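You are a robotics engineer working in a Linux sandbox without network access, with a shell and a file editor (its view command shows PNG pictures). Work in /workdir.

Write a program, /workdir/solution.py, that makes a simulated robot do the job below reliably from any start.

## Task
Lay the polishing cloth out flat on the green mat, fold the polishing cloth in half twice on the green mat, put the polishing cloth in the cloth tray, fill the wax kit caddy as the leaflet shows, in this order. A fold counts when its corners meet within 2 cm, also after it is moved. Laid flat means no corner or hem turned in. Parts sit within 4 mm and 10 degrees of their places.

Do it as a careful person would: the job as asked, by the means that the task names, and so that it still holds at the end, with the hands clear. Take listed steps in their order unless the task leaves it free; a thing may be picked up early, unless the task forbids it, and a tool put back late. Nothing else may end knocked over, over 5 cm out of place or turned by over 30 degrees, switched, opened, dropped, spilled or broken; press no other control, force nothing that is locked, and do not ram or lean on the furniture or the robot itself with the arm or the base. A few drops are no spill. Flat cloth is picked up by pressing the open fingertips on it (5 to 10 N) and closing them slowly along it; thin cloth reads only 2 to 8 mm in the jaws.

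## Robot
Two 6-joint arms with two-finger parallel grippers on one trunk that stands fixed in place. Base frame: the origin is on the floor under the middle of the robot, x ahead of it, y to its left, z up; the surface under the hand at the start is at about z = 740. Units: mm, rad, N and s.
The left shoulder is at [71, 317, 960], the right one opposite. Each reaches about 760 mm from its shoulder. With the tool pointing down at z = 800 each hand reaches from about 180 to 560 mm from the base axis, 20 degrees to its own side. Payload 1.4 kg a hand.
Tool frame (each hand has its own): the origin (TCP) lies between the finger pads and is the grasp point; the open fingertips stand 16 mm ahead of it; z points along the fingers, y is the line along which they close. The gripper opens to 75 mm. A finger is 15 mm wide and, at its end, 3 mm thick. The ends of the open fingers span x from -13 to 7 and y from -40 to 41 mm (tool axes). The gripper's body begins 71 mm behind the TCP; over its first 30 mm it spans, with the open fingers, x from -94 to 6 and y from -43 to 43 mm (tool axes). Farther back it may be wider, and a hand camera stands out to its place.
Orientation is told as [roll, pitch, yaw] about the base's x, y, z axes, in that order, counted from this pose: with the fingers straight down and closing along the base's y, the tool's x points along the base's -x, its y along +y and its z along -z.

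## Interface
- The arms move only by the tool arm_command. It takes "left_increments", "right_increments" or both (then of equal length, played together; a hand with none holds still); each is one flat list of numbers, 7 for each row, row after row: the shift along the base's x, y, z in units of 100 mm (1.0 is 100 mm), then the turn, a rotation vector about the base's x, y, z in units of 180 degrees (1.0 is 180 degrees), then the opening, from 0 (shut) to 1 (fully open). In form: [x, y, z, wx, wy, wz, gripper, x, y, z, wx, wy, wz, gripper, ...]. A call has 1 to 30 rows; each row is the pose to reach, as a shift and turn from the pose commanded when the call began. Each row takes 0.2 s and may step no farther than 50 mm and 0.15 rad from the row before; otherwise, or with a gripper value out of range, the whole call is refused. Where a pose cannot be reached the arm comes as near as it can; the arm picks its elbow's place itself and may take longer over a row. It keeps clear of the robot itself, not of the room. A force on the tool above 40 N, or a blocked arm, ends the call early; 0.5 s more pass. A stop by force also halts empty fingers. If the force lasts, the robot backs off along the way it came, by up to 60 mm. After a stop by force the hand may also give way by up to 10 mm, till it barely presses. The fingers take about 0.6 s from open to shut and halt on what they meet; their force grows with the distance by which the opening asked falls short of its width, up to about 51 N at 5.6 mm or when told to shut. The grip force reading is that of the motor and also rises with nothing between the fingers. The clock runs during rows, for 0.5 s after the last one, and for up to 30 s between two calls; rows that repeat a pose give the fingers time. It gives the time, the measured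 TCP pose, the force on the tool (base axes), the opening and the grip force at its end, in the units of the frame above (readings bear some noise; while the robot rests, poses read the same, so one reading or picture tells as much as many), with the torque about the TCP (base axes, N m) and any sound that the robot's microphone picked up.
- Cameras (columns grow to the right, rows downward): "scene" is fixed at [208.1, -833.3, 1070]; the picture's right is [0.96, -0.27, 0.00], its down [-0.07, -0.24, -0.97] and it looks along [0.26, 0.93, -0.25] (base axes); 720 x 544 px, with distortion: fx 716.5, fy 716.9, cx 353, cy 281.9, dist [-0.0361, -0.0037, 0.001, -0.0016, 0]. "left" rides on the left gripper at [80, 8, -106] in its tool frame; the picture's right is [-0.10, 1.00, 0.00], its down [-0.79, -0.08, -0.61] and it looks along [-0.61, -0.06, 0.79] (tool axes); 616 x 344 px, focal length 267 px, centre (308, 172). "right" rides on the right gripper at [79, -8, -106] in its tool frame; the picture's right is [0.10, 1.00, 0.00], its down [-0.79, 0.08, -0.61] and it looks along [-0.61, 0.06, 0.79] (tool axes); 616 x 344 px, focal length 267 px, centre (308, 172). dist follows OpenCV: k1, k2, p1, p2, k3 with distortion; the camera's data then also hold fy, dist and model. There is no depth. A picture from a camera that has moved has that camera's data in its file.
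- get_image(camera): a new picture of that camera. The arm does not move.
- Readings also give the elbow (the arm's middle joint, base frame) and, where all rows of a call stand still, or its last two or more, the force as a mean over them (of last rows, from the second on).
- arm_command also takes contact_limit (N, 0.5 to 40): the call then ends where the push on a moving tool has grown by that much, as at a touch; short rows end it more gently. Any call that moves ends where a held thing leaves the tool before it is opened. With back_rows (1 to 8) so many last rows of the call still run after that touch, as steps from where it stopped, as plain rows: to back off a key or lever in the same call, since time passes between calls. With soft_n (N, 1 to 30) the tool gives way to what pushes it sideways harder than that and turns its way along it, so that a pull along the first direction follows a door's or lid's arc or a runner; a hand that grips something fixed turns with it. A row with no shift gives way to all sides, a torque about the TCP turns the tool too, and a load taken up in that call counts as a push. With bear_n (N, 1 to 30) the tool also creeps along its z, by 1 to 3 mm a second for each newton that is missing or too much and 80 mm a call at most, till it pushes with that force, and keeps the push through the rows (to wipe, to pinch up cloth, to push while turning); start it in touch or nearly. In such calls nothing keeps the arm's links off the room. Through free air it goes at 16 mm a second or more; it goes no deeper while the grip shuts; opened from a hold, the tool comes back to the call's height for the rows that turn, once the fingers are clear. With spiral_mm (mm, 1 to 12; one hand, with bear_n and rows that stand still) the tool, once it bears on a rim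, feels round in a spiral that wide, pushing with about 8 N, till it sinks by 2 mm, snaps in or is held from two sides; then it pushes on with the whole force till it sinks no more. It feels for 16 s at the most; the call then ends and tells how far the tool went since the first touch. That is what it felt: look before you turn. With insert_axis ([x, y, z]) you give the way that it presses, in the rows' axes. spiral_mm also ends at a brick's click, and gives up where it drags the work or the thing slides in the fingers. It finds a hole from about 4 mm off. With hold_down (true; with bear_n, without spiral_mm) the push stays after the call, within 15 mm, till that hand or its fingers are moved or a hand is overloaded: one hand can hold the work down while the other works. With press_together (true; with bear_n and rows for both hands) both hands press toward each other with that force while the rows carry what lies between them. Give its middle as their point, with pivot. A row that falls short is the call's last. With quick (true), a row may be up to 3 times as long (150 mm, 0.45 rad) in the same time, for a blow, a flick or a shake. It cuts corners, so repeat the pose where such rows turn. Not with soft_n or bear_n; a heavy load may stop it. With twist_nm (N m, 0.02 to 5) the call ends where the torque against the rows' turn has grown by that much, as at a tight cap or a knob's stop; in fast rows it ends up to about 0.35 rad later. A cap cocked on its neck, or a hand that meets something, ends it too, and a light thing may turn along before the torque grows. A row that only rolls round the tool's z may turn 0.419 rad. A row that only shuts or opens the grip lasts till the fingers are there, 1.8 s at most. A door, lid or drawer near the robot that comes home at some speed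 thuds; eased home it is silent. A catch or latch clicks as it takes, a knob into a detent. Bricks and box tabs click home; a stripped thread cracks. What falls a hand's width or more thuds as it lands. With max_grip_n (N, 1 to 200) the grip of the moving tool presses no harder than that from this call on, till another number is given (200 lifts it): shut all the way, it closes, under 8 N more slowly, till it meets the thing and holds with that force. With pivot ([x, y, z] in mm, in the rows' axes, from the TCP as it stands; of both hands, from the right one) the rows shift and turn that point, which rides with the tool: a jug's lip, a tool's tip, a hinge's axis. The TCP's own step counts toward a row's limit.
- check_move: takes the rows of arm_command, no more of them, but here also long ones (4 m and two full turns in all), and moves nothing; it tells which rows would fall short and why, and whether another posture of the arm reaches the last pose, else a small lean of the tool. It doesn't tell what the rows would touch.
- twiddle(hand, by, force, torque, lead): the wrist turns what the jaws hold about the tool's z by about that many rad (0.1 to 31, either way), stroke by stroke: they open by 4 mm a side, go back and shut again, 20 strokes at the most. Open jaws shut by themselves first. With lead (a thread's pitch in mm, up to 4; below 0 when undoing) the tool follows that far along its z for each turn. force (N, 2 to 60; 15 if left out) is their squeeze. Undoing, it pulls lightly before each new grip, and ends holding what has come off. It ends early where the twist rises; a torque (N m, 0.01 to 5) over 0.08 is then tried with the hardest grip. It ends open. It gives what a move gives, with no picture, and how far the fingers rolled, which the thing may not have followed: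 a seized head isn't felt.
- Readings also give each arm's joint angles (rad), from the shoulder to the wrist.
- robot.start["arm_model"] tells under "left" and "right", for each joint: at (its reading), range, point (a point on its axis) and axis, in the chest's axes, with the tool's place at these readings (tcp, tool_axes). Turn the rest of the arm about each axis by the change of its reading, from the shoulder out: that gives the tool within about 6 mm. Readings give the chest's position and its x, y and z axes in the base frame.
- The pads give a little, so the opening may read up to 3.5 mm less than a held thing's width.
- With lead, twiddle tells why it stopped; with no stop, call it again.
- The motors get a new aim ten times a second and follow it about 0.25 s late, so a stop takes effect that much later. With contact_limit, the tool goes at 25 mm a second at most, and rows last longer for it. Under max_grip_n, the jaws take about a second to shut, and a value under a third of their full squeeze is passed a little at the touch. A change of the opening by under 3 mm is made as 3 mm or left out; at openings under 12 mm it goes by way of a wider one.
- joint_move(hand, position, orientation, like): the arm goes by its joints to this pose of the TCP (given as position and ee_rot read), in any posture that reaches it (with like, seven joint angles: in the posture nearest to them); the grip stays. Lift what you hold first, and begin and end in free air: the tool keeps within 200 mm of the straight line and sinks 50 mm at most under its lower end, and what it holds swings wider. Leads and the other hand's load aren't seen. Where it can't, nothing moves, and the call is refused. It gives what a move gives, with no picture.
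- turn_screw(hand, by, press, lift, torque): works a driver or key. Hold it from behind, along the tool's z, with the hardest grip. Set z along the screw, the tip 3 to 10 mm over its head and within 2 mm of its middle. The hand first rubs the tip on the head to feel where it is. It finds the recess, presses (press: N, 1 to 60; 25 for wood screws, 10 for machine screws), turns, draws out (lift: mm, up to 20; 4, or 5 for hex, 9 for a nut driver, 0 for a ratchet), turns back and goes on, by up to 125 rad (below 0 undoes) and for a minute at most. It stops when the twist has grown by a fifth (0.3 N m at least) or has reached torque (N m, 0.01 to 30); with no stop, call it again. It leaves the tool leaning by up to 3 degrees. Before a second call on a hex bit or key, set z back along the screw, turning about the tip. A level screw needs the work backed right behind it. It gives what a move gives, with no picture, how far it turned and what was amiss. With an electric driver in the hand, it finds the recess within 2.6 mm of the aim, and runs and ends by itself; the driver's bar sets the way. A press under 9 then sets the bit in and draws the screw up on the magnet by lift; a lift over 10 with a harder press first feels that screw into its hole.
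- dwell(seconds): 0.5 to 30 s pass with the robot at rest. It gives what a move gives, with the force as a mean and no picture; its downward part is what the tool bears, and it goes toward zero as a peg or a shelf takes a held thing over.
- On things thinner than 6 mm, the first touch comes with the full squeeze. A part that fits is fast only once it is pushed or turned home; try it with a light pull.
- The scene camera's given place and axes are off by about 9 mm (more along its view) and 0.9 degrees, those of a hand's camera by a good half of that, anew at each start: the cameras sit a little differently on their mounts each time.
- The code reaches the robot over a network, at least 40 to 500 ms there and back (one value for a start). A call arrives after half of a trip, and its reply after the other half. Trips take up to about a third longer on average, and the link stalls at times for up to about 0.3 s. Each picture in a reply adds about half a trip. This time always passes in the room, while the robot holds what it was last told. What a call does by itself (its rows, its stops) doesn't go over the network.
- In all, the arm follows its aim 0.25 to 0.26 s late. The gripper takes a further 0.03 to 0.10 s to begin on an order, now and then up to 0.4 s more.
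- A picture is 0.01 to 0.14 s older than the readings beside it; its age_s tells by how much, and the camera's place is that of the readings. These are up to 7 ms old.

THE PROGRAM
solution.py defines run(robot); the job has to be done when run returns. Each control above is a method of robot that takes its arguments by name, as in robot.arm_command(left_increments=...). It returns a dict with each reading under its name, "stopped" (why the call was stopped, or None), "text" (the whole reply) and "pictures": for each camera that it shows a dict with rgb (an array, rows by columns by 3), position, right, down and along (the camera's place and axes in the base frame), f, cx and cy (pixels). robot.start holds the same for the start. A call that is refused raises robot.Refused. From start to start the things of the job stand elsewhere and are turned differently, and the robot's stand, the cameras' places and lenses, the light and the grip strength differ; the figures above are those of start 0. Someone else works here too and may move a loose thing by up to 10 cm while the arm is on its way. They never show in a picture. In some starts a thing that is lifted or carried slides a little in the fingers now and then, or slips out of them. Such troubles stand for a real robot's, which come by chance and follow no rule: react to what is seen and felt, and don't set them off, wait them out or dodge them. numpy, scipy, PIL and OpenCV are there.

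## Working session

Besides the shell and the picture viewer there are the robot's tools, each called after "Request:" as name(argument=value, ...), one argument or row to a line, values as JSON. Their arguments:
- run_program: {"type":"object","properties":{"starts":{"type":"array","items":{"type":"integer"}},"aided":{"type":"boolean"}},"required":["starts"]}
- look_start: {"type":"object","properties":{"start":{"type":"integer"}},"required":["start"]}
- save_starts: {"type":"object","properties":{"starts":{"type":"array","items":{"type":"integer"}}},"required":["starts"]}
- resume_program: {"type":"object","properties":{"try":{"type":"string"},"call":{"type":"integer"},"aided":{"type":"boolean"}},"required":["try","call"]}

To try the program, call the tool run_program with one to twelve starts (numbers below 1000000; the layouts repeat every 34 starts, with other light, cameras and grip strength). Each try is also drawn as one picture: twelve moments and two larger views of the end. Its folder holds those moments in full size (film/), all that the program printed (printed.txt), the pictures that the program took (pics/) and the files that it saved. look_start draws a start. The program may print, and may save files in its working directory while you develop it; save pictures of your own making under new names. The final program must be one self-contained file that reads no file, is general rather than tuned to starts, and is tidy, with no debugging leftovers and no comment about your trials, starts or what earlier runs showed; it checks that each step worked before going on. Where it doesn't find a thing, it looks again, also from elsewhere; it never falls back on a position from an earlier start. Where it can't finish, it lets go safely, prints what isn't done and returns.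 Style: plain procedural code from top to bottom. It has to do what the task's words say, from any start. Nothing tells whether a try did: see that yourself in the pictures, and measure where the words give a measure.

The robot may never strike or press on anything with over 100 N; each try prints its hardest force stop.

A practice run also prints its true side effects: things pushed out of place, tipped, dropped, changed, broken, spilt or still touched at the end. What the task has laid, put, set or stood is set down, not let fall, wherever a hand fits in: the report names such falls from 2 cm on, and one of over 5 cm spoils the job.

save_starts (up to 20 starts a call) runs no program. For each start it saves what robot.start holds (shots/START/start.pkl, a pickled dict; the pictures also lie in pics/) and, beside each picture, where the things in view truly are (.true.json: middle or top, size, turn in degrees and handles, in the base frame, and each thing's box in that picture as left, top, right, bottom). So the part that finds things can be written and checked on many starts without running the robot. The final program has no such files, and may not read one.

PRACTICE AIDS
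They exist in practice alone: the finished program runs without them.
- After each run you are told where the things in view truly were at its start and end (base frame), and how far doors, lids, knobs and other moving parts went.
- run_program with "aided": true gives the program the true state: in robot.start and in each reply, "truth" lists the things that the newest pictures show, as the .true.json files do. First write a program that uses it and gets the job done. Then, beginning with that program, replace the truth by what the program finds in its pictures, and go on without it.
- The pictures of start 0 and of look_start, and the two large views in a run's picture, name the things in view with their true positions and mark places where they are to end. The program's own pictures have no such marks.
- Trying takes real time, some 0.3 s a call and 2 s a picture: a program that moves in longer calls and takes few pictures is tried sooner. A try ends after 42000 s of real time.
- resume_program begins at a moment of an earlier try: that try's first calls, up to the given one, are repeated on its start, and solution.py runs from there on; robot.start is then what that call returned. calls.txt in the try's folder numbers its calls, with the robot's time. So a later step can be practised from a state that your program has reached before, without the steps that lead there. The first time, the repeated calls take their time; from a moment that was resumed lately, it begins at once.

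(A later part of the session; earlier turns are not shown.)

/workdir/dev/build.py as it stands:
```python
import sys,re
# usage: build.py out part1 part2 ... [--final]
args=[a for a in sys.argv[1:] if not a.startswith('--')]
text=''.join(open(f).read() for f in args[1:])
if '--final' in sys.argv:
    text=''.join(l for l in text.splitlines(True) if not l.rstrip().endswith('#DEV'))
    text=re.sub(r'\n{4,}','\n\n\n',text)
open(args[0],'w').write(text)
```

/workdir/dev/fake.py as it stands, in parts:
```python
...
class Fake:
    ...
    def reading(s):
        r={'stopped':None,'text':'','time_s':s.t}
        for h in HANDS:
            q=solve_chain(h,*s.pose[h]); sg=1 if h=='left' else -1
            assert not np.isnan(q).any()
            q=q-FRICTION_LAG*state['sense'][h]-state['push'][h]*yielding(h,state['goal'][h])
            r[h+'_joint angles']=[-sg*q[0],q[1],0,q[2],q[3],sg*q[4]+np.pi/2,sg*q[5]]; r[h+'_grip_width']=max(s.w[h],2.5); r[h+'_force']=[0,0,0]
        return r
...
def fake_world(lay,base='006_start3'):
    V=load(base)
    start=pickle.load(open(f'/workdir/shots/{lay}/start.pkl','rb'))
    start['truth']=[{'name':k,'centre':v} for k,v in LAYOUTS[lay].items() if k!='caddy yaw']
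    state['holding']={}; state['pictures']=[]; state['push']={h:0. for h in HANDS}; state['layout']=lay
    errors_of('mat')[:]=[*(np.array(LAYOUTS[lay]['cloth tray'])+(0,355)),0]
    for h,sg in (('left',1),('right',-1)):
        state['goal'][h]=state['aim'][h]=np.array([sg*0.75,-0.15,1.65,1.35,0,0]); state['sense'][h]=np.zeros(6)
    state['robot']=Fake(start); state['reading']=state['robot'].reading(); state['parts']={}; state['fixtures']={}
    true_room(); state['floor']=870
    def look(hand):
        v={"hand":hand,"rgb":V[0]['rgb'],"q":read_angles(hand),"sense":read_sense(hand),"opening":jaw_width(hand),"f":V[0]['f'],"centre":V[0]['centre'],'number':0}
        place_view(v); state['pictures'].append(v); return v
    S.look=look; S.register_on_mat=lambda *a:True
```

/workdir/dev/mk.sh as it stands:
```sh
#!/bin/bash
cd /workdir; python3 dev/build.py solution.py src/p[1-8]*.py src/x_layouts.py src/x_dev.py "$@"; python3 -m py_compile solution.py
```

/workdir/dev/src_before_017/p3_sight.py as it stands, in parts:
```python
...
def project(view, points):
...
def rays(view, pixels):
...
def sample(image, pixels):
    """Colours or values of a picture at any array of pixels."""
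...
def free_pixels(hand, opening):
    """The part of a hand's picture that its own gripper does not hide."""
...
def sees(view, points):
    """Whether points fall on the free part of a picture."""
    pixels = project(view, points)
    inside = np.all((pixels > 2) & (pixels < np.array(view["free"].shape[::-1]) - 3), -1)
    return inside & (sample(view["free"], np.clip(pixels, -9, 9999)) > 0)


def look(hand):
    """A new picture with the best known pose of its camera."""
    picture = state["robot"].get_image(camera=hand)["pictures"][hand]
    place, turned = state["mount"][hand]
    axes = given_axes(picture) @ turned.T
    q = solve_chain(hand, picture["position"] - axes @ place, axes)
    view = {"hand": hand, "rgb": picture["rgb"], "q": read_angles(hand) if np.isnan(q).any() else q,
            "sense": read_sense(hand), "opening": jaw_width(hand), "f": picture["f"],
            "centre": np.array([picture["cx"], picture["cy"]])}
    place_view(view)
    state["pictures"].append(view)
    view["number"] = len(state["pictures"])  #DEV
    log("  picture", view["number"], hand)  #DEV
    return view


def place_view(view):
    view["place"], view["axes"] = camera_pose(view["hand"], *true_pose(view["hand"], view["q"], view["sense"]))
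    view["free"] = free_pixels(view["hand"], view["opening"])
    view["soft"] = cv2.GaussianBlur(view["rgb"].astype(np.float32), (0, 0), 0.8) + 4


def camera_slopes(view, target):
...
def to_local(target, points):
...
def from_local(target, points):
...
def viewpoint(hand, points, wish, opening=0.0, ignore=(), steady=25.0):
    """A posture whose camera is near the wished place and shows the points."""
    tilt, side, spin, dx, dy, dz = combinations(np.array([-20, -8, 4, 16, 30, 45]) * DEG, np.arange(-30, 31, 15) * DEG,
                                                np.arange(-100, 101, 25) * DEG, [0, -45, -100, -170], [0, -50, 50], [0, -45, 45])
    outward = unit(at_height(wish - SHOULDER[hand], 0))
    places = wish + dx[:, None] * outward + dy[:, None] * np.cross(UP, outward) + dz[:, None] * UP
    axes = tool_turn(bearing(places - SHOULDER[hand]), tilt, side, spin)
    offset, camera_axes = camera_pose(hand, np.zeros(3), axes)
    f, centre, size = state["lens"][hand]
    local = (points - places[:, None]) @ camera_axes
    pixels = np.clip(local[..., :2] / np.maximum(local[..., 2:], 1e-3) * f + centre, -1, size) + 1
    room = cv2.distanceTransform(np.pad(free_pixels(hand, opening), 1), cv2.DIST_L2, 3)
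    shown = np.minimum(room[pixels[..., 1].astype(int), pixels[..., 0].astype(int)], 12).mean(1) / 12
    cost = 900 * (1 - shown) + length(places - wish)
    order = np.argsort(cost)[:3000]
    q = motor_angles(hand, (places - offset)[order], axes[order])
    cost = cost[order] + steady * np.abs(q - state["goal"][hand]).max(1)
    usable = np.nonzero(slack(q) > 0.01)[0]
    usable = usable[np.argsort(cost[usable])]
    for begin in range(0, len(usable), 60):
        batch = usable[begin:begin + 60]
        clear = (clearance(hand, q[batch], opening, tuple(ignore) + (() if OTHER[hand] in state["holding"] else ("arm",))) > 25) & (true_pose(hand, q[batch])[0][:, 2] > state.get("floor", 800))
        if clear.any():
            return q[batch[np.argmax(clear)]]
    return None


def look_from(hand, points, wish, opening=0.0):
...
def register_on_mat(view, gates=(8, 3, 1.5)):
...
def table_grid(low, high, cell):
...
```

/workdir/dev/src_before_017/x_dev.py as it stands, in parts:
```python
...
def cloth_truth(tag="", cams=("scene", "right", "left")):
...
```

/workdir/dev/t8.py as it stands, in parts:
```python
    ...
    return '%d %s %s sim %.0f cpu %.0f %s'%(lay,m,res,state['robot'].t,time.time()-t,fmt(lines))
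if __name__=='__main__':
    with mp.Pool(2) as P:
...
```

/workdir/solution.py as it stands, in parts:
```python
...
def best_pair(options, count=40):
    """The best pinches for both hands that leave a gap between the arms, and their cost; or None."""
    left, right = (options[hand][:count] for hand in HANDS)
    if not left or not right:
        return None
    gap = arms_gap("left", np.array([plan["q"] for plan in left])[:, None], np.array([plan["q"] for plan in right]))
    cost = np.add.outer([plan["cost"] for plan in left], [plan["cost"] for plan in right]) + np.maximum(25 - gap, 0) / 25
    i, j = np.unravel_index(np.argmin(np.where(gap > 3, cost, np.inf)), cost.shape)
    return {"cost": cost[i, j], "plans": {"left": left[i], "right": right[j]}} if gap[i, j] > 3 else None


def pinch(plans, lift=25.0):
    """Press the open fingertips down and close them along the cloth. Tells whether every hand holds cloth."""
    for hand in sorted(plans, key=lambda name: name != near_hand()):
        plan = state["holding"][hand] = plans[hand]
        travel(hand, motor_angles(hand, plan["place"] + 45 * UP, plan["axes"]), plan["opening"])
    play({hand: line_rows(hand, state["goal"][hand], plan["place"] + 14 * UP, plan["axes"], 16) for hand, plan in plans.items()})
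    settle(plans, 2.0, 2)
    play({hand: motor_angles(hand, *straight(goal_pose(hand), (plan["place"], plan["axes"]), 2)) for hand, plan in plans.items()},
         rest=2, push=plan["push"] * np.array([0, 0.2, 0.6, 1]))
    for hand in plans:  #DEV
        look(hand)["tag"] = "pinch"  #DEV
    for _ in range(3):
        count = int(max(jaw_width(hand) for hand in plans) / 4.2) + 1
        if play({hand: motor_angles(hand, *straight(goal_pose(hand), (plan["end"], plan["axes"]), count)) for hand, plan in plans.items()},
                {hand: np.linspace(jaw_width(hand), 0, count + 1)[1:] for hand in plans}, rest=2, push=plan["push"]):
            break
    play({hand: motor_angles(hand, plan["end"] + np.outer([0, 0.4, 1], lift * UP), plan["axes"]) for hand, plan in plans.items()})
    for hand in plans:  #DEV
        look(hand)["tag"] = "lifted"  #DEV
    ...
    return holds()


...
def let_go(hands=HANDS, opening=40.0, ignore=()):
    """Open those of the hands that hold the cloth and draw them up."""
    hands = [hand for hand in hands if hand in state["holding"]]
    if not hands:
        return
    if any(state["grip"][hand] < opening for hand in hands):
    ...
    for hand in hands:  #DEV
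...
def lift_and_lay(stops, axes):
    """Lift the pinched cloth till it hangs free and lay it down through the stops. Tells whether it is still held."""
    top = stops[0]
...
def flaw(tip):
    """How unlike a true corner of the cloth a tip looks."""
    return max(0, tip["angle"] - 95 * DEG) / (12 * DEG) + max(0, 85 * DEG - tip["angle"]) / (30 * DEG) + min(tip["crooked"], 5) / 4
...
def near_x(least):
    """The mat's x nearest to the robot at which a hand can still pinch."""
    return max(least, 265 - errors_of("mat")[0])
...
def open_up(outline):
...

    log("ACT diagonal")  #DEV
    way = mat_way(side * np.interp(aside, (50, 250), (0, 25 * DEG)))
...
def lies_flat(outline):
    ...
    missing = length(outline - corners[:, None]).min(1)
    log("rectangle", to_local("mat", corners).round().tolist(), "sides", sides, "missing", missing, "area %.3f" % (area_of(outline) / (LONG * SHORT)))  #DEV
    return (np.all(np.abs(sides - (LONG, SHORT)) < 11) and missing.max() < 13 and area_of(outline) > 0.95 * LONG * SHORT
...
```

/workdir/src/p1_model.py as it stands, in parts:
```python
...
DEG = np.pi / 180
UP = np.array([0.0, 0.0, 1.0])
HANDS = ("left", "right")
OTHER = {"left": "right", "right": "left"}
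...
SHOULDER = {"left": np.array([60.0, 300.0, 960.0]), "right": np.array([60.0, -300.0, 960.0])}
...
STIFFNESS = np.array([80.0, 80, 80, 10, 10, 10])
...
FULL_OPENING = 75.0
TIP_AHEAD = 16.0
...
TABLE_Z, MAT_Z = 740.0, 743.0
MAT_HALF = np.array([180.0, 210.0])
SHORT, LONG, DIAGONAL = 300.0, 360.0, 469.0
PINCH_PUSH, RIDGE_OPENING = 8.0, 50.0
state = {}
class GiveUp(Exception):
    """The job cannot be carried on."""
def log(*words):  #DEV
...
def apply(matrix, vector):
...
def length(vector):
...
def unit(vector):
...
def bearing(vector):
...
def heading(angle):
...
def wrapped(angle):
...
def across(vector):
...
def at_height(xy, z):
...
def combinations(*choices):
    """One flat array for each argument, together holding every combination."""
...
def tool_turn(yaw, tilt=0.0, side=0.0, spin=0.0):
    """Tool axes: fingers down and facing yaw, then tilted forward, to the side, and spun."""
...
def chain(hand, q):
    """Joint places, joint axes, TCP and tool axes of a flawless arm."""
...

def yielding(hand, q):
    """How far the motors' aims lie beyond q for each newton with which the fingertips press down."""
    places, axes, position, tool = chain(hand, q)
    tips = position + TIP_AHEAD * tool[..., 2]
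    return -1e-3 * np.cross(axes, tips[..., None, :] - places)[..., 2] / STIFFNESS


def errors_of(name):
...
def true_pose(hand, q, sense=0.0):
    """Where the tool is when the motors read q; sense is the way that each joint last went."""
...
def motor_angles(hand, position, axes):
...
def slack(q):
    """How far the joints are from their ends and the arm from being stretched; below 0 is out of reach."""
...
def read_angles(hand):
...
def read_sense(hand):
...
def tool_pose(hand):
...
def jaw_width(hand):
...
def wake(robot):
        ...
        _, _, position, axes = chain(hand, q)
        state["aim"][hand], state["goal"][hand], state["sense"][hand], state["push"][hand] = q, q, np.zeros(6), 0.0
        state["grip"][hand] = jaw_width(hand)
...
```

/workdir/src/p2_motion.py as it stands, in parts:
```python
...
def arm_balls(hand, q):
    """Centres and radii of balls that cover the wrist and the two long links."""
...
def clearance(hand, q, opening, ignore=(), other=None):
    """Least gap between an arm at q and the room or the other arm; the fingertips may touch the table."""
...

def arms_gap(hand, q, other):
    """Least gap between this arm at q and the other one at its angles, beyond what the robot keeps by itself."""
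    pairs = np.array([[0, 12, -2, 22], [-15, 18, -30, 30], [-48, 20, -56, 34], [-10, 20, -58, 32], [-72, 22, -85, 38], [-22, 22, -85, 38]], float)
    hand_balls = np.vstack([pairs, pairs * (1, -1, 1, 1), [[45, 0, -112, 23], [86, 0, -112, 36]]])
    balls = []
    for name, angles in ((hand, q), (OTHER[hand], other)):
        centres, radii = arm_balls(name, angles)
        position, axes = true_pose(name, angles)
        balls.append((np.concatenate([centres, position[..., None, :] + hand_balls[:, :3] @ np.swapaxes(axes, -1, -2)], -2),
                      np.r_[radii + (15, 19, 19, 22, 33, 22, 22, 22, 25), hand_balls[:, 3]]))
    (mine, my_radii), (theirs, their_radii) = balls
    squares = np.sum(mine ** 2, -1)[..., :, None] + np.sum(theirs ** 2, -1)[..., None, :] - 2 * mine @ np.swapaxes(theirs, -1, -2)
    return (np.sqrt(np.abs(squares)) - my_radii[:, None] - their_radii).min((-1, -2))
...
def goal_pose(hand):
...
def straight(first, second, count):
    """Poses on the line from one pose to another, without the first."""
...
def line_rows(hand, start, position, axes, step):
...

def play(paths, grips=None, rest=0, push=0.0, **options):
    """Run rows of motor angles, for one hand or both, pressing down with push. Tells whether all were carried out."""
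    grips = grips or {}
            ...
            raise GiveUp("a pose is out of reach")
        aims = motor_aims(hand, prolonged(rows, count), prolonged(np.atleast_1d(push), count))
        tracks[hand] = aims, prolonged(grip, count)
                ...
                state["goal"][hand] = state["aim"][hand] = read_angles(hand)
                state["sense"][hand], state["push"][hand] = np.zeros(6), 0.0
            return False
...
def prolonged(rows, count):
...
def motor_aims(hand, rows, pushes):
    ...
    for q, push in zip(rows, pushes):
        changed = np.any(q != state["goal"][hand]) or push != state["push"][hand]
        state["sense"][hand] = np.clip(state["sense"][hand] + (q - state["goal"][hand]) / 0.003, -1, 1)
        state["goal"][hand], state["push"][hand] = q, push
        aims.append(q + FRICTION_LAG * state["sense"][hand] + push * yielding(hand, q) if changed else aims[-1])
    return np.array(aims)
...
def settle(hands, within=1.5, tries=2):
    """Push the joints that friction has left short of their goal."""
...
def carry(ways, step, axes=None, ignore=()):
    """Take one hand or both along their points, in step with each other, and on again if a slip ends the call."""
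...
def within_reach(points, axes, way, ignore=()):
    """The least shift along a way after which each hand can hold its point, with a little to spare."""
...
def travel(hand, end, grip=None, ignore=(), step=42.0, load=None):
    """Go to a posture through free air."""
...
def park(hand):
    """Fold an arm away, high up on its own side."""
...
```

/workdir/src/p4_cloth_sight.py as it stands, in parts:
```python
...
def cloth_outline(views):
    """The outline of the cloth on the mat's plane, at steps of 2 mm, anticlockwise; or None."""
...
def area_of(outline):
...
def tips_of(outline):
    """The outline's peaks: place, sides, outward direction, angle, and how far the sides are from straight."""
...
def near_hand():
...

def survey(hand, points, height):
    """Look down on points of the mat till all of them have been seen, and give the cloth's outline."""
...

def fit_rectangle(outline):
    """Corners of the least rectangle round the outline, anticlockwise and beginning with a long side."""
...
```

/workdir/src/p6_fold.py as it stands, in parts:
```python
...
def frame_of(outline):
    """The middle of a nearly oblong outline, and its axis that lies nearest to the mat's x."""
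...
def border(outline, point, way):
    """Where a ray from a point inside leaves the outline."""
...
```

```bash
cd /workdir; python3 - <<'EOF'
import re
def sub(path, old, new, n=1):
    s=open(path).read(); assert s.count(old)>=1,(path,old); s=s.replace(old,new) if n==0 else s.replace(old,new,n); open(path,'w').write(s)
sub('src/p1_model.py','''def yielding(hand, q):
    """How far the motors' aims lie beyond q for each newton with which the fingertips press down."""
    places, axes, position, tool = chain(hand, q)
    tips = position + TIP_AHEAD * tool[..., 2]
    return -1e-3 * np.cross(axes, tips[..., None, :] - places)[..., 2] / STIFFNESS
''','''def yielding(hand, q, force):
    """How far the motors' aims lie beyond q when the fingertips push with this force."""
    places, axes, position, tool = chain(hand, q)
    tips = position + TIP_AHEAD * tool[..., 2]
    return 1e-3 * np.cross(axes, tips[..., None, :] - places) @ force / STIFFNESS
''')
sub('src/p1_model.py','''q, q, np.zeros(6), 0.0''','''q, q, np.zeros(6), np.zeros(3)''')
sub('src/p2_motion.py','''def arms_gap(hand, q, other):
    """Least gap between this arm at q and the other one at its angles, beyond what the robot keeps by itself."""
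    pairs = np.array([[0, 12, -2, 22], [-15, 18, -30, 30], [-48, 20, -56, 34], [-10, 20, -58, 32], [-72, 22, -85, 38], [-22, 22, -85, 38]], float)
    hand_balls = np.vstack([pairs, pairs * (1, -1, 1, 1), [[45, 0, -112, 23], [86, 0, -112, 36]]])
    balls = []
    for name, angles in ((hand, q), (OTHER[hand], other)):
        centres, radii = arm_balls(name, angles)
        position, axes = true_pose(name, angles)
        balls.append((np.concatenate([centres, position[..., None, :] + hand_balls[:, :3] @ np.swapaxes(axes, -1, -2)], -2),
                      np.r_[radii + (15, 19, 19, 22, 33, 22, 22, 22, 25), hand_balls[:, 3]]))
    (mine, my_radii), (theirs, their_radii) = balls
''','''def padded_balls(hand, q):
    """Centres and radii of balls that cover an arm and its hand, with the margin that the robot keeps by itself."""
    pairs = np.array([[0, 12, -2, 22], [-15, 18, -30, 30], [-48, 20, -56, 34], [-10, 20, -58, 32], [-72, 22, -85, 38], [-22, 22, -85, 38]], float)
    hand_balls = np.vstack([pairs, pairs * (1, -1, 1, 1), [[45, 0, -112, 23], [86, 0, -112, 36]]])
    centres, radii = arm_balls(hand, q)
    position, axes = true_pose(hand, q)
    return (np.concatenate([centres, position[..., None, :] + hand_balls[:, :3] @ np.swapaxes(axes, -1, -2)], -2),
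            np.r_[radii + (15, 19, 19, 22, 33, 22, 22, 22, 25), hand_balls[:, 3]])


def arms_gap(hand, q, other):
    """Least gap between this arm at q and the other one at its angles."""
    (mine, my_radii), (theirs, their_radii) = padded_balls(hand, q), padded_balls(OTHER[hand], other)
''')
sub('src/p2_motion.py','''def play(paths, grips=None, rest=0, push=0.0, **options):
    """Run rows of motor angles, for one hand or both, pressing down with push. Tells whether all were carried out."""''',
'''def play(paths, grips=None, rest=0, push=0.0, drag=(0.0, 0.0), **options):
    """Run rows of motor angles, for one hand or both. Tells whether all were carried out.

    The fingertips press down with push, and sideways with drag times as much.
    """''')
sub('src/p2_motion.py','prolonged(np.atleast_1d(push), count))','np.outer(prolonged(np.atleast_1d(push), count), np.r_[drag, -1]))')
sub('src/p2_motion.py','state["sense"][hand], state["push"][hand] = np.zeros(6), 0.0','state["sense"][hand], state["push"][hand] = np.zeros(6), np.zeros(3)')
sub('src/p2_motion.py','or push != state["push"][hand]','or np.any(push != state["push"][hand])')
sub('src/p2_motion.py','push * yielding(hand, q) if changed','yielding(hand, q, push) if changed')
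sub('src/p3_sight.py','''    inside = np.all((pixels > 2) & (pixels < np.array(view["free"].shape[::-1]) - 3), -1)
    return inside & (sample(view["free"], np.clip(pixels, -9, 9999)) > 0)
''','''    inside = np.all((pixels > 2) & (pixels < np.array(view["free"].shape[::-1]) - 3), -1)
    return inside & (sample(view["free"], np.clip(pixels, -9, 9999)) > 0)


def behind_arm(place, points, hand, q):
    """Whether an arm hides points from a place."""
    centres, radii = padded_balls(hand, q)
    away = length(centres - place)
    return np.any(unit(points - place) @ unit(centres - place).T > np.sqrt(np.maximum(1 - (0.85 * radii / away) ** 2, 0)), -1)
''')
sub('src/p3_sight.py','''"sense": read_sense(hand), "opening": jaw_width(hand), "f": picture["f"],''','''"sense": read_sense(hand), "opening": jaw_width(hand), "other": read_angles(OTHER[hand]), "f": picture["f"],''')
sub('src/p3_sight.py','''    view["free"] = free_pixels(view["hand"], view["opening"])
''','''    view["free"] = free_pixels(view["hand"], view["opening"])
    pixels = table_grid((0, 0), view["free"].shape[::-1], 1)
    view["free"][behind_arm(view["place"], view["place"] + rays(view, pixels), OTHER[view["hand"]], view["other"])] = 0
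''')
sub('src/p3_sight.py','''    shown = np.minimum(room[pixels[..., 1].astype(int), pixels[..., 0].astype(int)], 12).mean(1) / 12
    cost = 900 * (1 - shown) + length(places - wish)
''','''    shown = np.minimum(room[pixels[..., 1].astype(int), pixels[..., 0].astype(int)], 12) / 12
    if OTHER[hand] in state["holding"]:
        distinct, index = np.unique(places, axis=0, return_inverse=True)
        shown *= ~np.array([behind_arm(place, points, OTHER[hand], state["goal"][OTHER[hand]]) for place in distinct])[index.ravel()]
    cost = 900 * (1 - shown.mean(1)) + length(places - wish)
''')
sub('dev/fake.py',"state['push'][h]*yielding(h,state['goal'][h])","yielding(h,state['goal'][h],state['push'][h])")
sub('dev/fake.py',"state['push']={h:0. for h in HANDS}","state['push']={h:np.zeros(3) for h in HANDS}")
sub('dev/fake.py','''"opening":jaw_width(hand),"f"''','''"opening":jaw_width(hand),"other":read_angles(OTHER[hand]),"f"''')

s=open('src/p4_cloth_sight.py').read()
a=s.index('def survey(hand'); b=s.index('def fit_rectangle')
s=s[:a]+'''def outward_of(outline):
    return -across(unit(np.roll(outline, -3, 0) - np.roll(outline, 3, 0)))


def unseen_of(views, points):
    """Those points of the mat that no picture shows clearly."""
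    shown = [np.all([sees(view, at_height(points + shift, MAT_Z)) for shift in ((4, 4), (4, -4), (-4, 4), (-4, -4))], 0) for view in views]
    return points[~np.any(shown, 0)]


def survey(hand, spot, radius, height):
    """Look down on the mat round a spot, and again where the cloth's border was hidden.

    Gives the outline, those of its tips that lie there in clear view, and the pictures.
    """
    points = spot + table_grid((-240, -240), (241, 241), 30).reshape(-1, 2)
    points = points[(length(points - spot) < radius) & np.all(np.abs(to_local("mat", points)) < MAT_HALF + 35, 1)]
    views, wanted, hidden = [], points, np.zeros((0, 2))
    for _ in range(4):
        views.append(look_from(hand, at_height(wanted, MAT_Z), at_height(wanted.mean(0) - (30, 0), MAT_Z + height), FULL_OPENING))
        register_on_mat(views[-1])
        outline = cloth_outline(views)
        if outline is None:
            wanted = unseen_of(views, points)
        else:
            hidden = unseen_of(views, outline + 5 * outward_of(outline))
            wanted = hidden[length(hidden - spot) < radius][::4]
            wanted = (wanted[:, None] + [(0, 0), (35, 0), (-35, 0), (0, 35), (0, -35)]).reshape(-1, 2)
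        if not len(wanted):
            break
    tips = [] if outline is None else [tip for tip in tips_of(outline)
                                       if length(tip["xy"] - spot) < radius and length(hidden - tip["xy"]).min(initial=99) > 25]
    state.setdefault("surveys", []).append([view["number"] for view in views])  #DEV
    cloth_truth("survey", (hand, OTHER[hand], "scene"))  #DEV
    log("SURVEY", len(state["surveys"]) - 1, hand, len(views), to_local("mat", spot), [(*to_local("mat", tip["xy"]).round().astype(int).tolist(), int(tip["angle"] / DEG), round(float(tip["crooked"]), 1)) for tip in tips])  #DEV
    return outline, tips, views


def survey_cloth():
    """The cloth's outline and tips, with both hands clear of it."""
    park(OTHER[near_hand()])
    outline, tips, _ = survey(near_hand(), errors_of("mat")[:2], 400, 390)
    if outline is None:
        raise GiveUp("the cloth was not found")
    return outline, tips


def hem_trace(views, tip, side):
    """How clearly a hem runs on from a tip along its side, across the cloth that lies under it."""
    along, aside = np.arange(20, 135, 3.0)[:, None, None], np.arange(-14, 14.1, 0.7)[:, None]
    best = 0.0
    for view, way in itertools.product(views, heading(bearing(side) + np.arange(-7, 8) * DEG)):
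        points = at_height(tip["xy"] + 55 * side + along * way + aside * across(way), MAT_Z + 3)
        shown = sees(view, points).all(1)
        if shown.sum() >= 20:
            shade = np.log(sample(view["soft"], project(view, points[shown])).sum(-1))
            step = shade[:, 4:] - shade[:, :-4]
            best = max(best, np.abs(np.clip(step - gaussian_filter1d(step, 5, axis=1), -0.06, 0.06).mean(0)).max())
    return best


def point_inside(outline, target, depth):
    """The point nearest to a target that lies that deep inside the outline."""
    points = np.vstack([outline - depth * outward_of(outline), target])
    depths = np.array([cv2.pointPolygonTest(outline.astype(np.float32), tuple(point), True) for point in points])
    return points[np.argmin(length(points - target) + 20 * np.maximum(depth - 1 - depths, 0))]


'''+s[b:]
open('src/p4_cloth_sight.py','w').write(s)
EOF
cat > src/p5_cloth.py <<'EOF'
# ---------------------------------------------------------------- pinching and laying the cloth

def pinch_options(hand, points, closing, changes, later=(), opening=RIDGE_OPENING):
    """Ways to gather a ridge round a point, with the jaws closing along a bearing or changed from it; the best first.

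    later lists where the hand is to go with the cloth and by how much it is to turn it till then.
    """
    index, flip, tilt = combinations(np.arange(len(changes)), [0, np.pi], np.arange(-40, 43, 4) * DEG)
    change, point = changes[index], np.broadcast_to(points, (len(changes), 2))[index]
    yaw = closing + change + flip - np.pi / 2
    axes = tool_turn(yaw, tilt)
    places = at_height(point, MAT_Z + 2.5) - apply(axes, np.c_[5.5 * np.clip(tilt * 20, -1, 1), 0 * tilt, 0 * tilt + TIP_AHEAD])
    q = np.array([motor_angles(hand, places + rise * UP, axes) for rise in (0, 45)])
    cost = 0.7 * np.abs(tilt) + np.abs(change) * (opening > 0) + 0.15 * np.abs(q[0, :, 5])
    for xy, turning in later:
        cost += 1.5 / len(later) * np.maximum(np.abs(wrapped(yaw + turning - bearing(xy - SHOULDER[hand][:2]))) - 1.75, 0)
    usable = np.nonzero((slack(q).min(0) > 0.01) & (slack(q[0] + yielding(hand, q[0], -PINCH_PUSH * UP)) > -0.02))[0]
    gap = np.zeros(0)
    if len(usable):
        gap = clearance(hand, q[:, usable], opening + 8, ("arm",)).min(0)
        if OTHER[hand] in state["holding"]:
            gap = np.minimum(gap, arms_gap(hand, q[:, usable], state["goal"][OTHER[hand]]).min(0))
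    cost[usable] += np.maximum(25 - gap, 0) / 25
    return [{"cost": cost[k], "point": point[k], "place": places[k], "axes": axes[k], "opening": opening, "yaw": yaw[k], "tilt": tilt[k],
             "change": change[k],  #DEV
             "q": q[0, k], "fingers": point[k] + np.outer([-opening / 2, opening / 2], heading(closing + change[k]))}
            for k in sorted(usable[gap > 6], key=lambda k: cost[k])]


def leeway(degrees):
    return np.arange(-degrees, degrees + 1, 7.5) * DEG


def best_pair(options, count=40):
    """The best pinches for both hands that leave a gap between the arms, and their cost; or None."""
    left, right = (options[hand][:count] for hand in HANDS)
    if not left or not right:
        return None
    gap = arms_gap("left", np.array([plan["q"] for plan in left])[:, None], np.array([plan["q"] for plan in right]))
    cost = np.add.outer([plan["cost"] for plan in left], [plan["cost"] for plan in right]) + np.maximum(25 - gap, 0) / 25
    i, j = np.unravel_index(np.argmin(np.where(gap > 3, cost, np.inf)), cost.shape)
    return {"cost": cost[i, j], "plans": {"left": left[i], "right": right[j]}} if gap[i, j] > 3 else None


def press(plans, push):
    """Set the fingertips down on the cloth."""
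    for hand in sorted(plans, key=lambda name: name != near_hand()):
        plan = state["holding"][hand] = plans[hand]
        travel(hand, motor_angles(hand, plan["place"] + 45 * UP, plan["axes"]), plan["opening"])
    play({hand: line_rows(hand, state["goal"][hand], plan["place"] + 14 * UP, plan["axes"], 16) for hand, plan in plans.items()})
    settle(plans, 2.0, 2)
    play({hand: motor_angles(hand, *straight(goal_pose(hand), (plan["place"], plan["axes"]), 2)) for hand, plan in plans.items()},
         rest=2, push=push * np.array([0, 0.2, 0.6, 1]))
    for hand in plans:  #DEV
        look(hand)["tag"] = "pinch"  #DEV


def pinch(plans, lift=25.0):
    """Press the open fingertips down and close them along the cloth. Tells whether every hand holds cloth."""
    press(plans, PINCH_PUSH)
    for _ in range(3):
        count = int(max(jaw_width(hand) for hand in plans) / 4.2) + 1
        if play({hand: plan["q"] for hand, plan in plans.items()},
                {hand: np.linspace(jaw_width(hand), 0, count + 1)[1:] for hand in plans}, rest=2, push=PINCH_PUSH):
            break
    play({hand: motor_angles(hand, plan["place"] + np.outer([0, 0.4, 1], lift * UP), plan["axes"]) for hand, plan in plans.items()})
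    for hand in plans:  #DEV
        look(hand)["tag"] = "lifted"  #DEV
    log("PINCHED", [(hand, jaw_width(hand), int(plan["change"] / DEG), int(plan["yaw"] / DEG), int(plan["tilt"] / DEG)) for hand, plan in plans.items()])  #DEV
    return holds()


def holds():
    return all(jaw_width(hand) > 0.6 for hand in state["holding"])


def let_go(hands=HANDS, opening=40.0, ignore=()):
    """Open those of the hands that hold the cloth and draw them up."""
    hands = [hand for hand in hands if hand in state["holding"]]
    if not hands:
        return
    if any(state["grip"][hand] < opening for hand in hands):
        play({}, {hand: opening * np.array([0.3, 0.6, 1]) for hand in hands})
    for hand in hands:  #DEV
        look(hand)["tag"] = "opened"  #DEV
    carry({hand: [goal_pose(hand)[0] + 75 * UP] for hand in hands}, 20, ignore=ignore)
    for hand in hands:
        del state["holding"][hand]


def mat_way(angle):
    return heading(errors_of("mat")[2] + angle)


def laying_stops(ends, axes, way, hang, drag, finish=((9, 26), (0, 5))):
    """The hands' points for laying a hanging cloth down along a way, shifted along it where reach demands.

    The lower hem touches down while gliding, so that it trails and does not roll under.
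    """
    stops, shifts = [], []
    for behind, height in ((hang + drag, hang + 35), (hang + drag, hang + 10), (hang + drag / 2, hang - 13),
                           (hang / 2 + drag / 2, hang / 2 + 10), (drag / 2 + 10, 30), *finish):
        points = {hand: at_height(end - behind * way, MAT_Z + TIP_AHEAD + height) for hand, end in ends.items()}
        beyond = max(max(to_local("mat", point)[0] for point in points.values()) - MAT_HALF[0] - 5, 0)
        points = {hand: point - beyond * at_height(mat_way(0), 0) for hand, point in points.items()}
        shifts.append(within_reach(points, axes, way))
        stops.append({hand: point + shifts[-1] * at_height(way, 0) for hand, point in points.items()})
    log("shifts", shifts)  #DEV
    return stops


def lift_and_lay(stops, axes):
    """Lift the pinched cloth till it hangs free and lay it down through the stops. Tells whether it is still held."""
    top = stops[0]
    rise = {hand: at_height(0.6 * goal_pose(hand)[0] + 0.4 * top[hand], 0.3 * goal_pose(hand)[0][2] + 0.7 * top[hand][2]) for hand in top}
    carry({hand: [rise[hand], top[hand]] for hand in top}, 30, axes)
    cloth_truth("hanging")  #DEV
    laid = carry({hand: [stop[hand] for stop in stops[1:]] for hand in top}, 22, axes)
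    cloth_truth("held")  #DEV
    for hand in top:  #DEV
        look(hand)["tag"] = "held"  #DEV
    return laid and holds()


def brush(points, way, distance):
    """Press the shut fingers of both hands on points of the cloth and slide it along a way."""
    pair = best_pair({hand: [plan for plan in pinch_options(hand, points[hand], 0.0, leeway(90)[::2], opening=0.0)
                             if slack(motor_angles(hand, plan["place"] + at_height((distance + 15) * way, 0), plan["axes"])) > 0.01] for hand in HANDS})
    if pair is None:
        return False
    plans, push = pair["plans"], state["brush push"]
    log("ACT brush", [to_local("mat", point) for point in points.values()], way, distance, [(int(plan["yaw"] / DEG), int(plan["tilt"] / DEG)) for plan in plans.values()])  #DEV
    press(plans, push)
    apart = unit(points["left"] - points["right"])
    ends = {hand: plans[hand]["place"] + at_height(distance * way + sign * 4 * apart, 0) for hand, sign in zip(HANDS, (1, -1))}
    aims, count = dict(ends), int(distance / 9) + 2
    for _ in range(3):
        play({hand: motor_angles(hand, *straight(goal_pose(hand), (aims[hand], plans[hand]["axes"]), count)) for hand in HANDS},
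             push=push, drag=0.5 * way)
        short = {hand: np.clip((ends[hand] - tool_pose(hand)[0])[:2] @ way, 0, 15) for hand in HANDS}
        aims, count = {hand: aims[hand] + at_height(short[hand] * way, 0) for hand in HANDS}, 2
        if max(short.values()) < 6 or min(slack(motor_angles(hand, aims[hand], plans[hand]["axes"])) for hand in HANDS) < 0:
            break
    for hand in HANDS:  #DEV
        look(hand)["tag"] = "brushed"  #DEV
    play({hand: read_angles(hand) for hand in HANDS}, rest=1, push=0.3 * push)
    let_go(opening=0.0)
    return True


# ---------------------------------------------------------------- spreading the cloth

def flaw(tip):
    """How unlike a true corner of the cloth a tip looks."""
    return max(0, tip["angle"] - 95 * DEG) / (12 * DEG) + max(0, 85 * DEG - tip["angle"]) / (30 * DEG) + min(tip["crooked"], 5) / 4


def later_turns(course, toward):
    return [(xy, facing - toward[name]) for name, (xy, facing) in course.items()]


def tail_options(hand, tip, course, deeper):
    """Ridges that lead into a gathered tip of the cloth.

    course tells, for each coming lay, where the hand is to go and to which bearing the cloth is to stretch from it.
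    """
    toward = {"tail": bearing(-tip["out"])}
    return [dict(plan, toward=toward) for plan in pinch_options(hand, tip["xy"] - (state["inset"] + deeper) * tip["out"],
                                                                toward["tail"] + np.pi / 2, leeway(90), later_turns(course, toward))]


def corner_options(hand, tip, guide, course, deeper):
    """Ridges along the long hem, which leaves the corner more nearly along guide, with both fingertips just inside."""
    hem, edge = tip["sides"][np.argsort(-tip["sides"] @ guide)]
    inward = unit([edge - (edge @ hem) * hem, hem - (edge @ hem) * edge])
    closing, changes = bearing(inward[0]), leeway(90)
    toward = {"hem": bearing(hem), "diagonal": bearing(2 * hem + edge)}
    depths = (state["flap"] + deeper, state["edge"] + deeper) + RIDGE_OPENING / 2 * np.abs(heading(closing + changes) @ inward.T)
    plans = pinch_options(hand, tip["xy"] + depths @ np.linalg.inv(inward).T, closing, changes, later_turns(course, toward))
    return [dict(plan, toward=toward, lost=np.max((plan["fingers"] - tip["xy"]) @ np.array([hem, edge]).T, 0)) for plan in plans]


def take_tip(hand, tips, options):
    """Pinch the first of the tips that is in reach; after a miss look again and go further inside. Tells whether that worked."""
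    for deeper in (0.0, 5.0, 10.0):
        for tip in tips:
            plans = options(tip, deeper)
            if plans:
                break
        else:
            return False
        log("ACT take", hand, to_local("mat", tip["xy"]))  #DEV
        if pinch({hand: plans[0]}):
            return True
        let_go([hand])
        if not holds():
            return False
        tips = sorted(survey(hand, tip["xy"], 90, 300)[1], key=lambda other: 15 * flaw(other) + length(other["xy"] - tip["xy"]))
    return False


def course_of(name, middle, way, span):
    """For each hand its end of a span that lies across a way, and the bearing from there to the other hand."""
    line = across(way) * np.sign(way @ mat_way(0))
    return {hand: {name: (middle + sign * span / 2 * line, bearing(-sign * line))} for hand, sign in zip(HANDS, (1, -1))}


def lay(courses, way, hang, drag, **finish):
    """Hang the cloth from the hands, turn it as their courses tell, and lay it down along a way."""
    ends, axes = {}, {}
    for hand, course in courses.items():
        grip = state["holding"][hand]
        (ends[hand], turning), = later_turns(course, grip["toward"])
        axes[hand] = tool_turn(grip["yaw"] + turning)
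    log("LAY", [to_local("mat", end) for end in ends.values()])  #DEV
    return lift_and_lay(laying_stops(ends, axes, way, hang, drag, **finish), axes)


def near_x(least):
    """The mat's x nearest to the robot at which a hand can still pinch."""
    return max(least, 265 - errors_of("mat")[0])


def triangle_place(depth):
    """Where the middle of the fold is to lie, and the way to lay it, so that both hands reach peaks that deep behind it."""
    y = errors_of("mat")[1]
    way = mat_way(np.sign(y) * np.interp(abs(y), (50, 250), (0, 25 * DEG)))
    return from_local("mat", (near_x(-135), -np.sign(y) * np.interp(abs(y), (50, 250), (0, 85)))) + depth * way, way


def draw_out(outline, tips):
    """Drag the cloth by one tip after the other, till it hangs by a corner and trails the opposite one; take that too.

    Gives the length between the two hands, or None.
    """
    near = near_hand()
    far, side = OTHER[near], 1 if near == "left" else -1
    tail = from_local("mat", (near_x(-115), -side * np.interp(side * errors_of("mat")[1], (0, 150), (135, 165))))
    way = unit(from_local("mat", (110, side * 195)) - tail)
    end = tail + 425 * way
    course = {"tail": (end, bearing(-way))}
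    tips = sorted(tips, key=lambda tip: 40 * flaw(tip) - length(tip["xy"] - outline.mean(0)))
    for _ in range(4):
        park(far)
        if not (take_tip(near, tips, lambda tip, deeper: tail_options(near, tip, course, deeper)) and lay({near: course}, way, 425, 45)):
            return None
        held = tool_pose(near)[0][:2]
        tips = sorted(survey(far, tail + 60 * way, 150, 320)[1], key=lambda tip: 10 * flaw(tip) - length(tip["xy"] - held))
        log("TAIL", [int(length(tip["xy"] - held)) for tip in tips])  #DEV
        if tips and length(tips[0]["xy"] - held) > 385:
            later = course_of("tail", *triangle_place(230), 410)[far]
            taken = take_tip(far, tips[:1], lambda tip, deeper: tail_options(far, tip, later, deeper))
            return min(length(state["holding"][far]["point"] - held) + 20, DIAGONAL - 2 * state["inset"] + 6) if taken else None
        let_go()
    return None


def peaks_among(tips, middle, way):
    """The tips that can be the free corners of a cloth folded along a diagonal, the best first."""
    peaks = [tip for tip in tips if (middle - tip["xy"]) @ way > 130 and abs((tip["xy"] - middle) @ across(way)) < 170]
    return sorted(peaks, key=lambda tip: 20 * flaw(tip) + (tip["xy"] - middle) @ way)


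def take_peaks(middle, way, courses):
    """Take both free corners of the folded triangle, the upper one first. Gives the hand that has that one, or None."""
    spot = middle - 200 * way
    park(OTHER[near_hand()])
    _, tips, views = survey(near_hand(), spot, 150, 300)
    peaks = sorted(peaks_among(tips, middle, way)[:2], key=lambda tip: -tip["xy"] @ across(way))
    guides = {"left": -across(way), "right": across(way)}
    if len(peaks) == 2:
        traces = [hem_trace(views, tip, tip["sides"][np.argmax(tip["sides"] @ guides[hand])]) for hand, tip in zip(HANDS, peaks)]
        log("TRACES", np.array(traces) * 1000)  #DEV
        upper = "right" if traces[1] > 1.3 * traces[0] else "left"
        peaks = [peaks[HANDS.index(upper)]]
    elif peaks:
        upper = "left" if (peaks[0]["xy"] - middle) @ across(way) > 0 else "right"
    else:
        return None
    lower = OTHER[upper]
    park(lower)
    if not take_tip(upper, peaks, lambda tip, deeper: corner_options(upper, tip, guides[upper], {"diagonal": courses[upper]["diagonal"]}, deeper)):
        return None
    grip = state["holding"][upper]
    depth = (middle - grip["point"]) @ way
    over = [at_height(grip["point"] + share * depth * way - aside * guides[upper], MAT_Z + rise * depth)
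            for share, rise, aside in ((0.25, 0.62, 0), (0.7, 0.97, 8), (1.25, 1.0, 15))]
    carry({upper: over}, 25, {upper: tool_turn(grip["yaw"] + 0.5 * wrapped(courses[upper]["diagonal"][1] - grip["toward"]["diagonal"]))})
    peaks = peaks_among(survey(lower, spot - 42 * guides[lower], 110, 300)[1], middle, way)
    return upper if take_tip(lower, peaks, lambda tip, deeper: corner_options(lower, tip, guides[lower], courses[lower], deeper)) else None


def final_middle():
    x, y, _ = errors_of("mat")
    return from_local("mat", (np.clip(400 - x, -15, 15), np.clip(-y / 10, -12, 12)))


def hem_courses(span=LONG - 20):
    return course_of("hem", final_middle() - (SHORT / 2 - state["flap"] - RIDGE_OPENING / 2 + state["nearer"]) * mat_way(0), -mat_way(0), span)


def lay_by_hem():
    """Lay the cloth toward the robot by the ends of a long hem."""
    span = LONG + 4 - sum(grip["lost"][0] for grip in state["holding"].values())
    return lay(hem_courses(span), -mat_way(0), SHORT - state["flap"] - RIDGE_OPENING / 2, 70, finish=state["finish"])


def open_up(outline, tips):
    """Find the corners of a crumpled cloth, and lay it down by a long hem. Tells whether that worked.

    Dragged by a corner the cloth trails the opposite one. Laid by these two it shows the other two as peaks,
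    and laid by those it shows the first two again, now unfolded; one of each pair makes a long hem.
    """
    span = draw_out(outline, tips)
    middle, way = triangle_place(230)
    if not (span and lay(course_of("tail", middle, way, span), way, 225, 70)):
        return False
    middle = (tool_pose("left")[0] + tool_pose("right")[0])[:2] / 2
    let_go()
    second = triangle_place(215)
    courses = {hand: {**course_of("diagonal", *second, 375)[hand], **hem_courses()[hand]} for hand in HANDS}
    free = take_peaks(middle, way, courses)
    if not free:
        return False
    span = 4 + length((LONG, SHORT) - sum(grip["lost"] for grip in state["holding"].values()))
    if not lay(course_of("diagonal", *second, span), way, 215, 70):
        return False
    middle = (tool_pose("left")[0] + tool_pose("right")[0])[:2] / 2
    guide = across(way) * (1 if free == "right" else -1)
    let_go([free])
    spot = middle - 214 * way - 90 * guide
    peaks = [tip for tip in peaks_among(survey(free, spot + 20 * way, 110, 300)[1], middle, way) if (tip["xy"] - middle) @ guide < 0]
    return take_tip(free, peaks, lambda tip, deeper: corner_options(free, tip, guide, hem_courses()[free], deeper)) and lay_by_hem()


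def corners_of(outline):
    """The outline's outermost points: near left, near right, far right and far left."""
    corners = fit_rectangle(outline)
    ahead = frame_of(outline)[1]
    return np.array([outline[np.argmax(outline @ (x * ahead + y * across(ahead)))] for x, y in ((-1, 1), (-1, -1), (1, -1), (1, 1))])


def lies_flat(outline):
    corners = corners_of(outline)
    sides, diagonals = length(np.roll(corners, -1, 0) - corners), length(corners[:2] - corners[2:])
    log("CORNERS", to_local("mat", corners).round().astype(int).tolist(), "sides", sides.round(), diagonals.round(), "area %.3f" % (area_of(outline) / (LONG * SHORT)))  #DEV
    return (np.all(sides > (LONG - 16, SHORT - 13, LONG - 16, SHORT - 13)) and diagonals.min() > DIAGONAL - 19
            and area_of(outline) > 0.955 * LONG * SHORT and np.all(np.abs(to_local("mat", corners)) < MAT_HALF + 5))


def depth_of(outline):
    """The least depth of a nearly flat cloth from its near to its far hem."""
    middle, ahead = frame_of(outline)
    return min(length(border(outline, point, ahead) - border(outline, point, -ahead)) for point in middle + np.outer([-130, 0, 130], across(ahead)))


def brush_sides(outline, behind, inside, way, distance):
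    """Slide the cloth by two points just inside its sides, that far behind the near hem."""
    middle, ahead = frame_of(outline)
    points = {}
    for hand, sign in zip(HANDS, (1, -1)):
        hem = border(outline, middle + sign * 140 * across(ahead), -ahead)
        points[hand] = point_inside(outline, hem + behind * ahead + sign * 40 * across(ahead), inside)
    return brush(points, way * ahead, distance)


def unroll(outline, farthest):
    """Slide the cloth away from its near hem, so that what is rolled under there comes out."""
    depth = depth_of(outline)
    distance = np.clip(2 * (SHORT - depth) + 15, 35, 85)
    return any(brush_sides(outline, behind, 16, 1, distance) for behind in np.arange(min(farthest, depth - 16), 60, -35))


def pull_taut(outline):
    """Draw the near corners toward the robot till the cloth is taut and in its place."""
    hem = corners_of(outline)[:2].mean(0)
    distance = max((hem - final_middle()) @ mat_way(0) + SHORT / 2, SHORT - depth_of(outline) + 12)
    return brush_sides(outline, 0, 14, -1, min(distance, 110))
EOF
```

```text
(no output)
```

```bash
cd /workdir; dev/mk.sh dev/e14.py; cat > dev/t10.py <<'EOF'
# search: where can both ends of the strip's middle line be pinched
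from fake import *
import multiprocessing as mp
def edge_options(hand,point,inward):
    ps=pinch_options(hand,point,bearing(inward)+np.pi/2,np.zeros(1))
    out=[]
    for p in ps:
        lean=np.arcsin(p['axes'][:2,2]@inward)
        if lean>15*DEG: out.append(dict(p,cost=p['cost']-0.7*abs(p['tilt'])+0.7*abs(lean-26*DEG)))
    return sorted(out,key=lambda p:p['cost'])
def crease_options(hand,crease,inward):
    ch=leeway(60)
    return pinch_options(hand,crease+np.outer(9+25*np.abs(np.sin(ch)),inward),bearing(inward)+np.pi/2,ch)
def one(lay):
    fake_world(lay); S.log=lambda *a:None; m=errors_of('mat')[:2]; out='%d %s'%(lay,m)
    # fold 1 across the long side
    c=final_middle(); best=None
    for nearh in HANDS:
        pr=best_pair({nearh:pinch_options(nearh,c-(134,0),np.pi/2,leeway(22.5)),OTHER[nearh]:pinch_options(OTHER[nearh],c+(134,0),np.pi/2,leeway(22.5))})
        if pr and (best is None or pr['cost']<best[0]): best=(round(pr['cost'],2),nearh)
    out+=' Qfold1 %s'%(best,)
    for name,w,l,ths in (('P',158,360,(-40,-25,-10,0,10,25,40)),('Pr',158,360,(150,180,210)),('Q',188,300,(60,90,120,-60,-90,-120))):
        res=[]
        for th in ths:
            u=heading(th*DEG); ext=np.abs(u)*w/2+np.abs(across(u))*l/2; room=MAT_HALF+12-ext
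            if room.min()<0: continue
            b=None
            for x in np.linspace(-room[0],room[0],5 if room[0]>40 else 2):
                for y in np.linspace(-room[1],room[1],3):
                    c=m+(x,y)
                    for h in HANDS:
                        e=edge_options(h,c-u*(w/2-3),u)
                        if not e: continue
                        pr=best_pair({h:e,OTHER[h]:crease_options(OTHER[h],c+u*w/2,-u)},200)
                        if pr and (b is None or pr['cost']<b[0]):
                            pl=pr['plans']; b=(round(float(pr['cost']),1),th,int(x),int(y),h[0],int(pl[h]['tilt']/DEG),int(pl[OTHER[h]]['change']/DEG),int(pl[OTHER[h]]['tilt']/DEG),int(arms_gap('left',pl['left']['q'],pl['right']['q'])))
            if b: res.append(b)
        out+='\n   %s %s'%(name,sorted(res)[:3])
    return out.replace("'",'')
if __name__=='__main__':
    with mp.Pool(2) as P:
        for r in P.imap(one,[int(a) for a in sys.argv[1:]]): print(r,flush=True)
EOF
cd dev; time python3 t10.py 0 1 2 4 6 8 9 12 22 27
```

```text
0 [440. 100.] Qfold1 (np.float64(1.22), right)
   P [(0.5, 40, -15, -33, r, 36, 0, -20, 31), (0.9, 25, -22, 25, r, 40, 7, -16, 25), (1.0, -40, -15, -33, l, 28, -22, -28, 28)]
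   Pr [(0.9, 210, -33, 26, l, -16, 0, 36, 21), (2.7, 180, -112, 0, l, -20, -59, -32, 4)]
   Q [(0.3, -120, 15, 0, l, -28, 0, 8, 26), (0.4, -90, -42, 0, l, 36, 0, 0, 28), (0.4, -60, -15, -65, l, 36, 0, 0, 28)]
1 [ 490. -200.] Qfold1 (np.float64(1.88), left)
   P [(0.9, -40, -15, 33, l, 40, -14, -16, 22), (0.9, -25, -44, 0, l, 40, -14, -16, 22), (1.4, -10, -41, 31, l, 40, -37, -16, 21)]
   Pr [(2.7, 180, -112, -42, r, -20, 59, -32, 4)]
   Q [(0.4, -90, -21, 0, l, 36, 0, 0, 28), (0.4, -60, 15, -65, l, 40, 0, 0, 24), (0.5, 90, -42, 127, r, 36, 0, 0, 28)]
2 [340. 150.] Qfold1 (np.float64(2.77), right)
   P [(0.6, -40, 15, -33, l, 40, 0, -16, 29), (1.1, 40, 15, -33, r, 16, 0, -32, 26), (1.3, -25, 44, -25, l, 28, -37, -28, 24)]
   Pr [(1.0, 210, 33, 26, l, -24, 22, 36, 25), (1.6, 150, -33, -26, r, 36, -22, 20, 15), (2.4, 180, 0, 42, l, -24, 59, 40, 8)]
   Q [(0.3, -120, 15, 0, l, -28, 0, 8, 26), (0.4, -90, -42, -127, l, 32, 0, 8, 26), (0.4, -60, 15, -65, l, 36, 0, 0, 28)]
4 [ 390. -100.] Qfold1 (np.float64(2.62), left)
   P [(0.5, -40, 15, 33, l, 28, 0, -24, 26), (0.5, 40, -15, 33, r, 36, 0, -20, 31), (0.9, -25, 22, -25, l, 36, 0, -16, 21)]
   Pr [(0.9, 150, -33, -26, r, -32, -22, 28, 30), (1.5, 210, -33, 26, l, 20, 14, 36, 16), (2.3, 180, -112, 0, r, -32, 59, -32, 15)]
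   Q [(0.3, 120, -15, 0, r, -32, 0, 4, 25), (0.4, -120, -15, -65, l, 36, 0, 0, 28), (0.4, -90, -42, 0, l, 36, 0, 0, 28)]
6 [340.   0.] Qfold1 None
   P [(1.1, -40, 15, -33, l, 16, 0, -32, 26), (1.1, 40, 15, -33, r, 16, 0, -32, 26), (1.5, 0, 113, 42, l, 40, 52, 20, 25)]
   Pr [(1.0, 150, 33, -26, r, -24, -14, 32, 22), (1.2, 210, 33, 26, l, -20, 22, 40, 22), (2.5, 180, -56, -42, r, -24, 59, -32, 8)]
   Q [(0.3, -120, 15, 65, l, -28, 0, 8, 26), (0.4, -90, 0, 0, l, 36, 0, 0, 28), (0.4, -60, 15, 0, l, 36, 0, 0, 28)]
8 [ 490. -100.] Qfold1 (np.float64(1.93), left)
   P [(0.7, -40, -15, 33, l, 40, 0, 16, 29), (1.0, -25, -44, -25, l, 40, -22, -20, 32), (1.3, 40, -15, 33, r, 28, 37, -28, 24)]
   Pr []
   Q [(0.4, -60, -15, -65, l, 28, 0, -16, 33), (0.5, -90, 42, 0, l, 36, 0, 0, 28), (0.5, 90, 21, 127, r, 36, 0, 0, 28)]
9 [440.   0.] Qfold1 (np.float64(1.28), right)
   P [(0.5, -40, -15, -33, l, 40, 0, -16, 29), (0.5, 40, -15, 33, r, 40, 0, -16, 29), (0.9, -25, 0, -25, l, 40, -7, 16, 23)]
   Pr [(0.8, 150, -33, 26, r, 20, 0, 36, 28), (2.7, 180, -112, -42, r, -16, 59, -32, 4)]
   Q [(0.3, -120, -15, 0, l, -28, 0, 8, 25), (0.4, -90, 21, 0, l, 36, 0, 0, 28), (0.4, -60, -15, -65, l, 36, 0, 0, 28)]
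12 [ 440. -150.] Qfold1 (np.float64(1.91), left)
   P [(0.5, -40, -15, 33, l, 28, 0, -24, 26), (0.7, -25, -22, -25, l, 36, 0, -16, 21), (1.2, 40, -15, 33, r, 28, 29, -28, 26)]
   Pr [(0.7, 150, -33, 26, r, -20, 0, 36, 31), (2.4, 180, -112, -42, r, -28, 59, -32, 10)]
   Q [(0.3, 120, -15, 0, r, -28, 0, 8, 28), (0.4, -120, -15, 65, l, -28, 0, 8, 25), (0.4, -90, 21, 0, l, 36, 0, 0, 28)]
22 [440. 250.] Qfold1 None
   P [(0.5, 40, -15, 33, r, 40, 0, -16, 29), (0.7, 25, -22, -25, r, 36, 0, -16, 21), (1.5, 10, 0, -31, r, 40, 59, 0, 27)]
   Pr [(0.9, 210, -33, 0, l, -16, 0, 36, 21), (2.9, 180, -112, -42, l, -24, 59, 40, 8)]
   Q [(0.3, -120, -15, -65, l, -28, 0, 12, 36), (0.3, 60, -15, 0, r, 24, 0, -16, 25), (0.4, -90, -42, -127, l, -28, 0, 8, 27)]
27 [490.   0.] Qfold1 (np.float64(1.39), left)
   P [(0.8, -40, -15, -33, l, 40, 0, 12, 21), (0.9, -25, -44, -25, l, 40, -7, 16, 23), (1.1, 40, -15, 0, r, 28, 29, -28, 26)]
   Pr []
   Q [(0.4, -60, -15, -65, l, 36, 0, 0, 28), (0.4, 60, -15, 0, r, 36, 0, 0, 28), (0.4, 90, 0, 127, r, 36, 0, 0, 28)]
real	1m10.196s
user	2m12.862s
sys	0m0.890s
```

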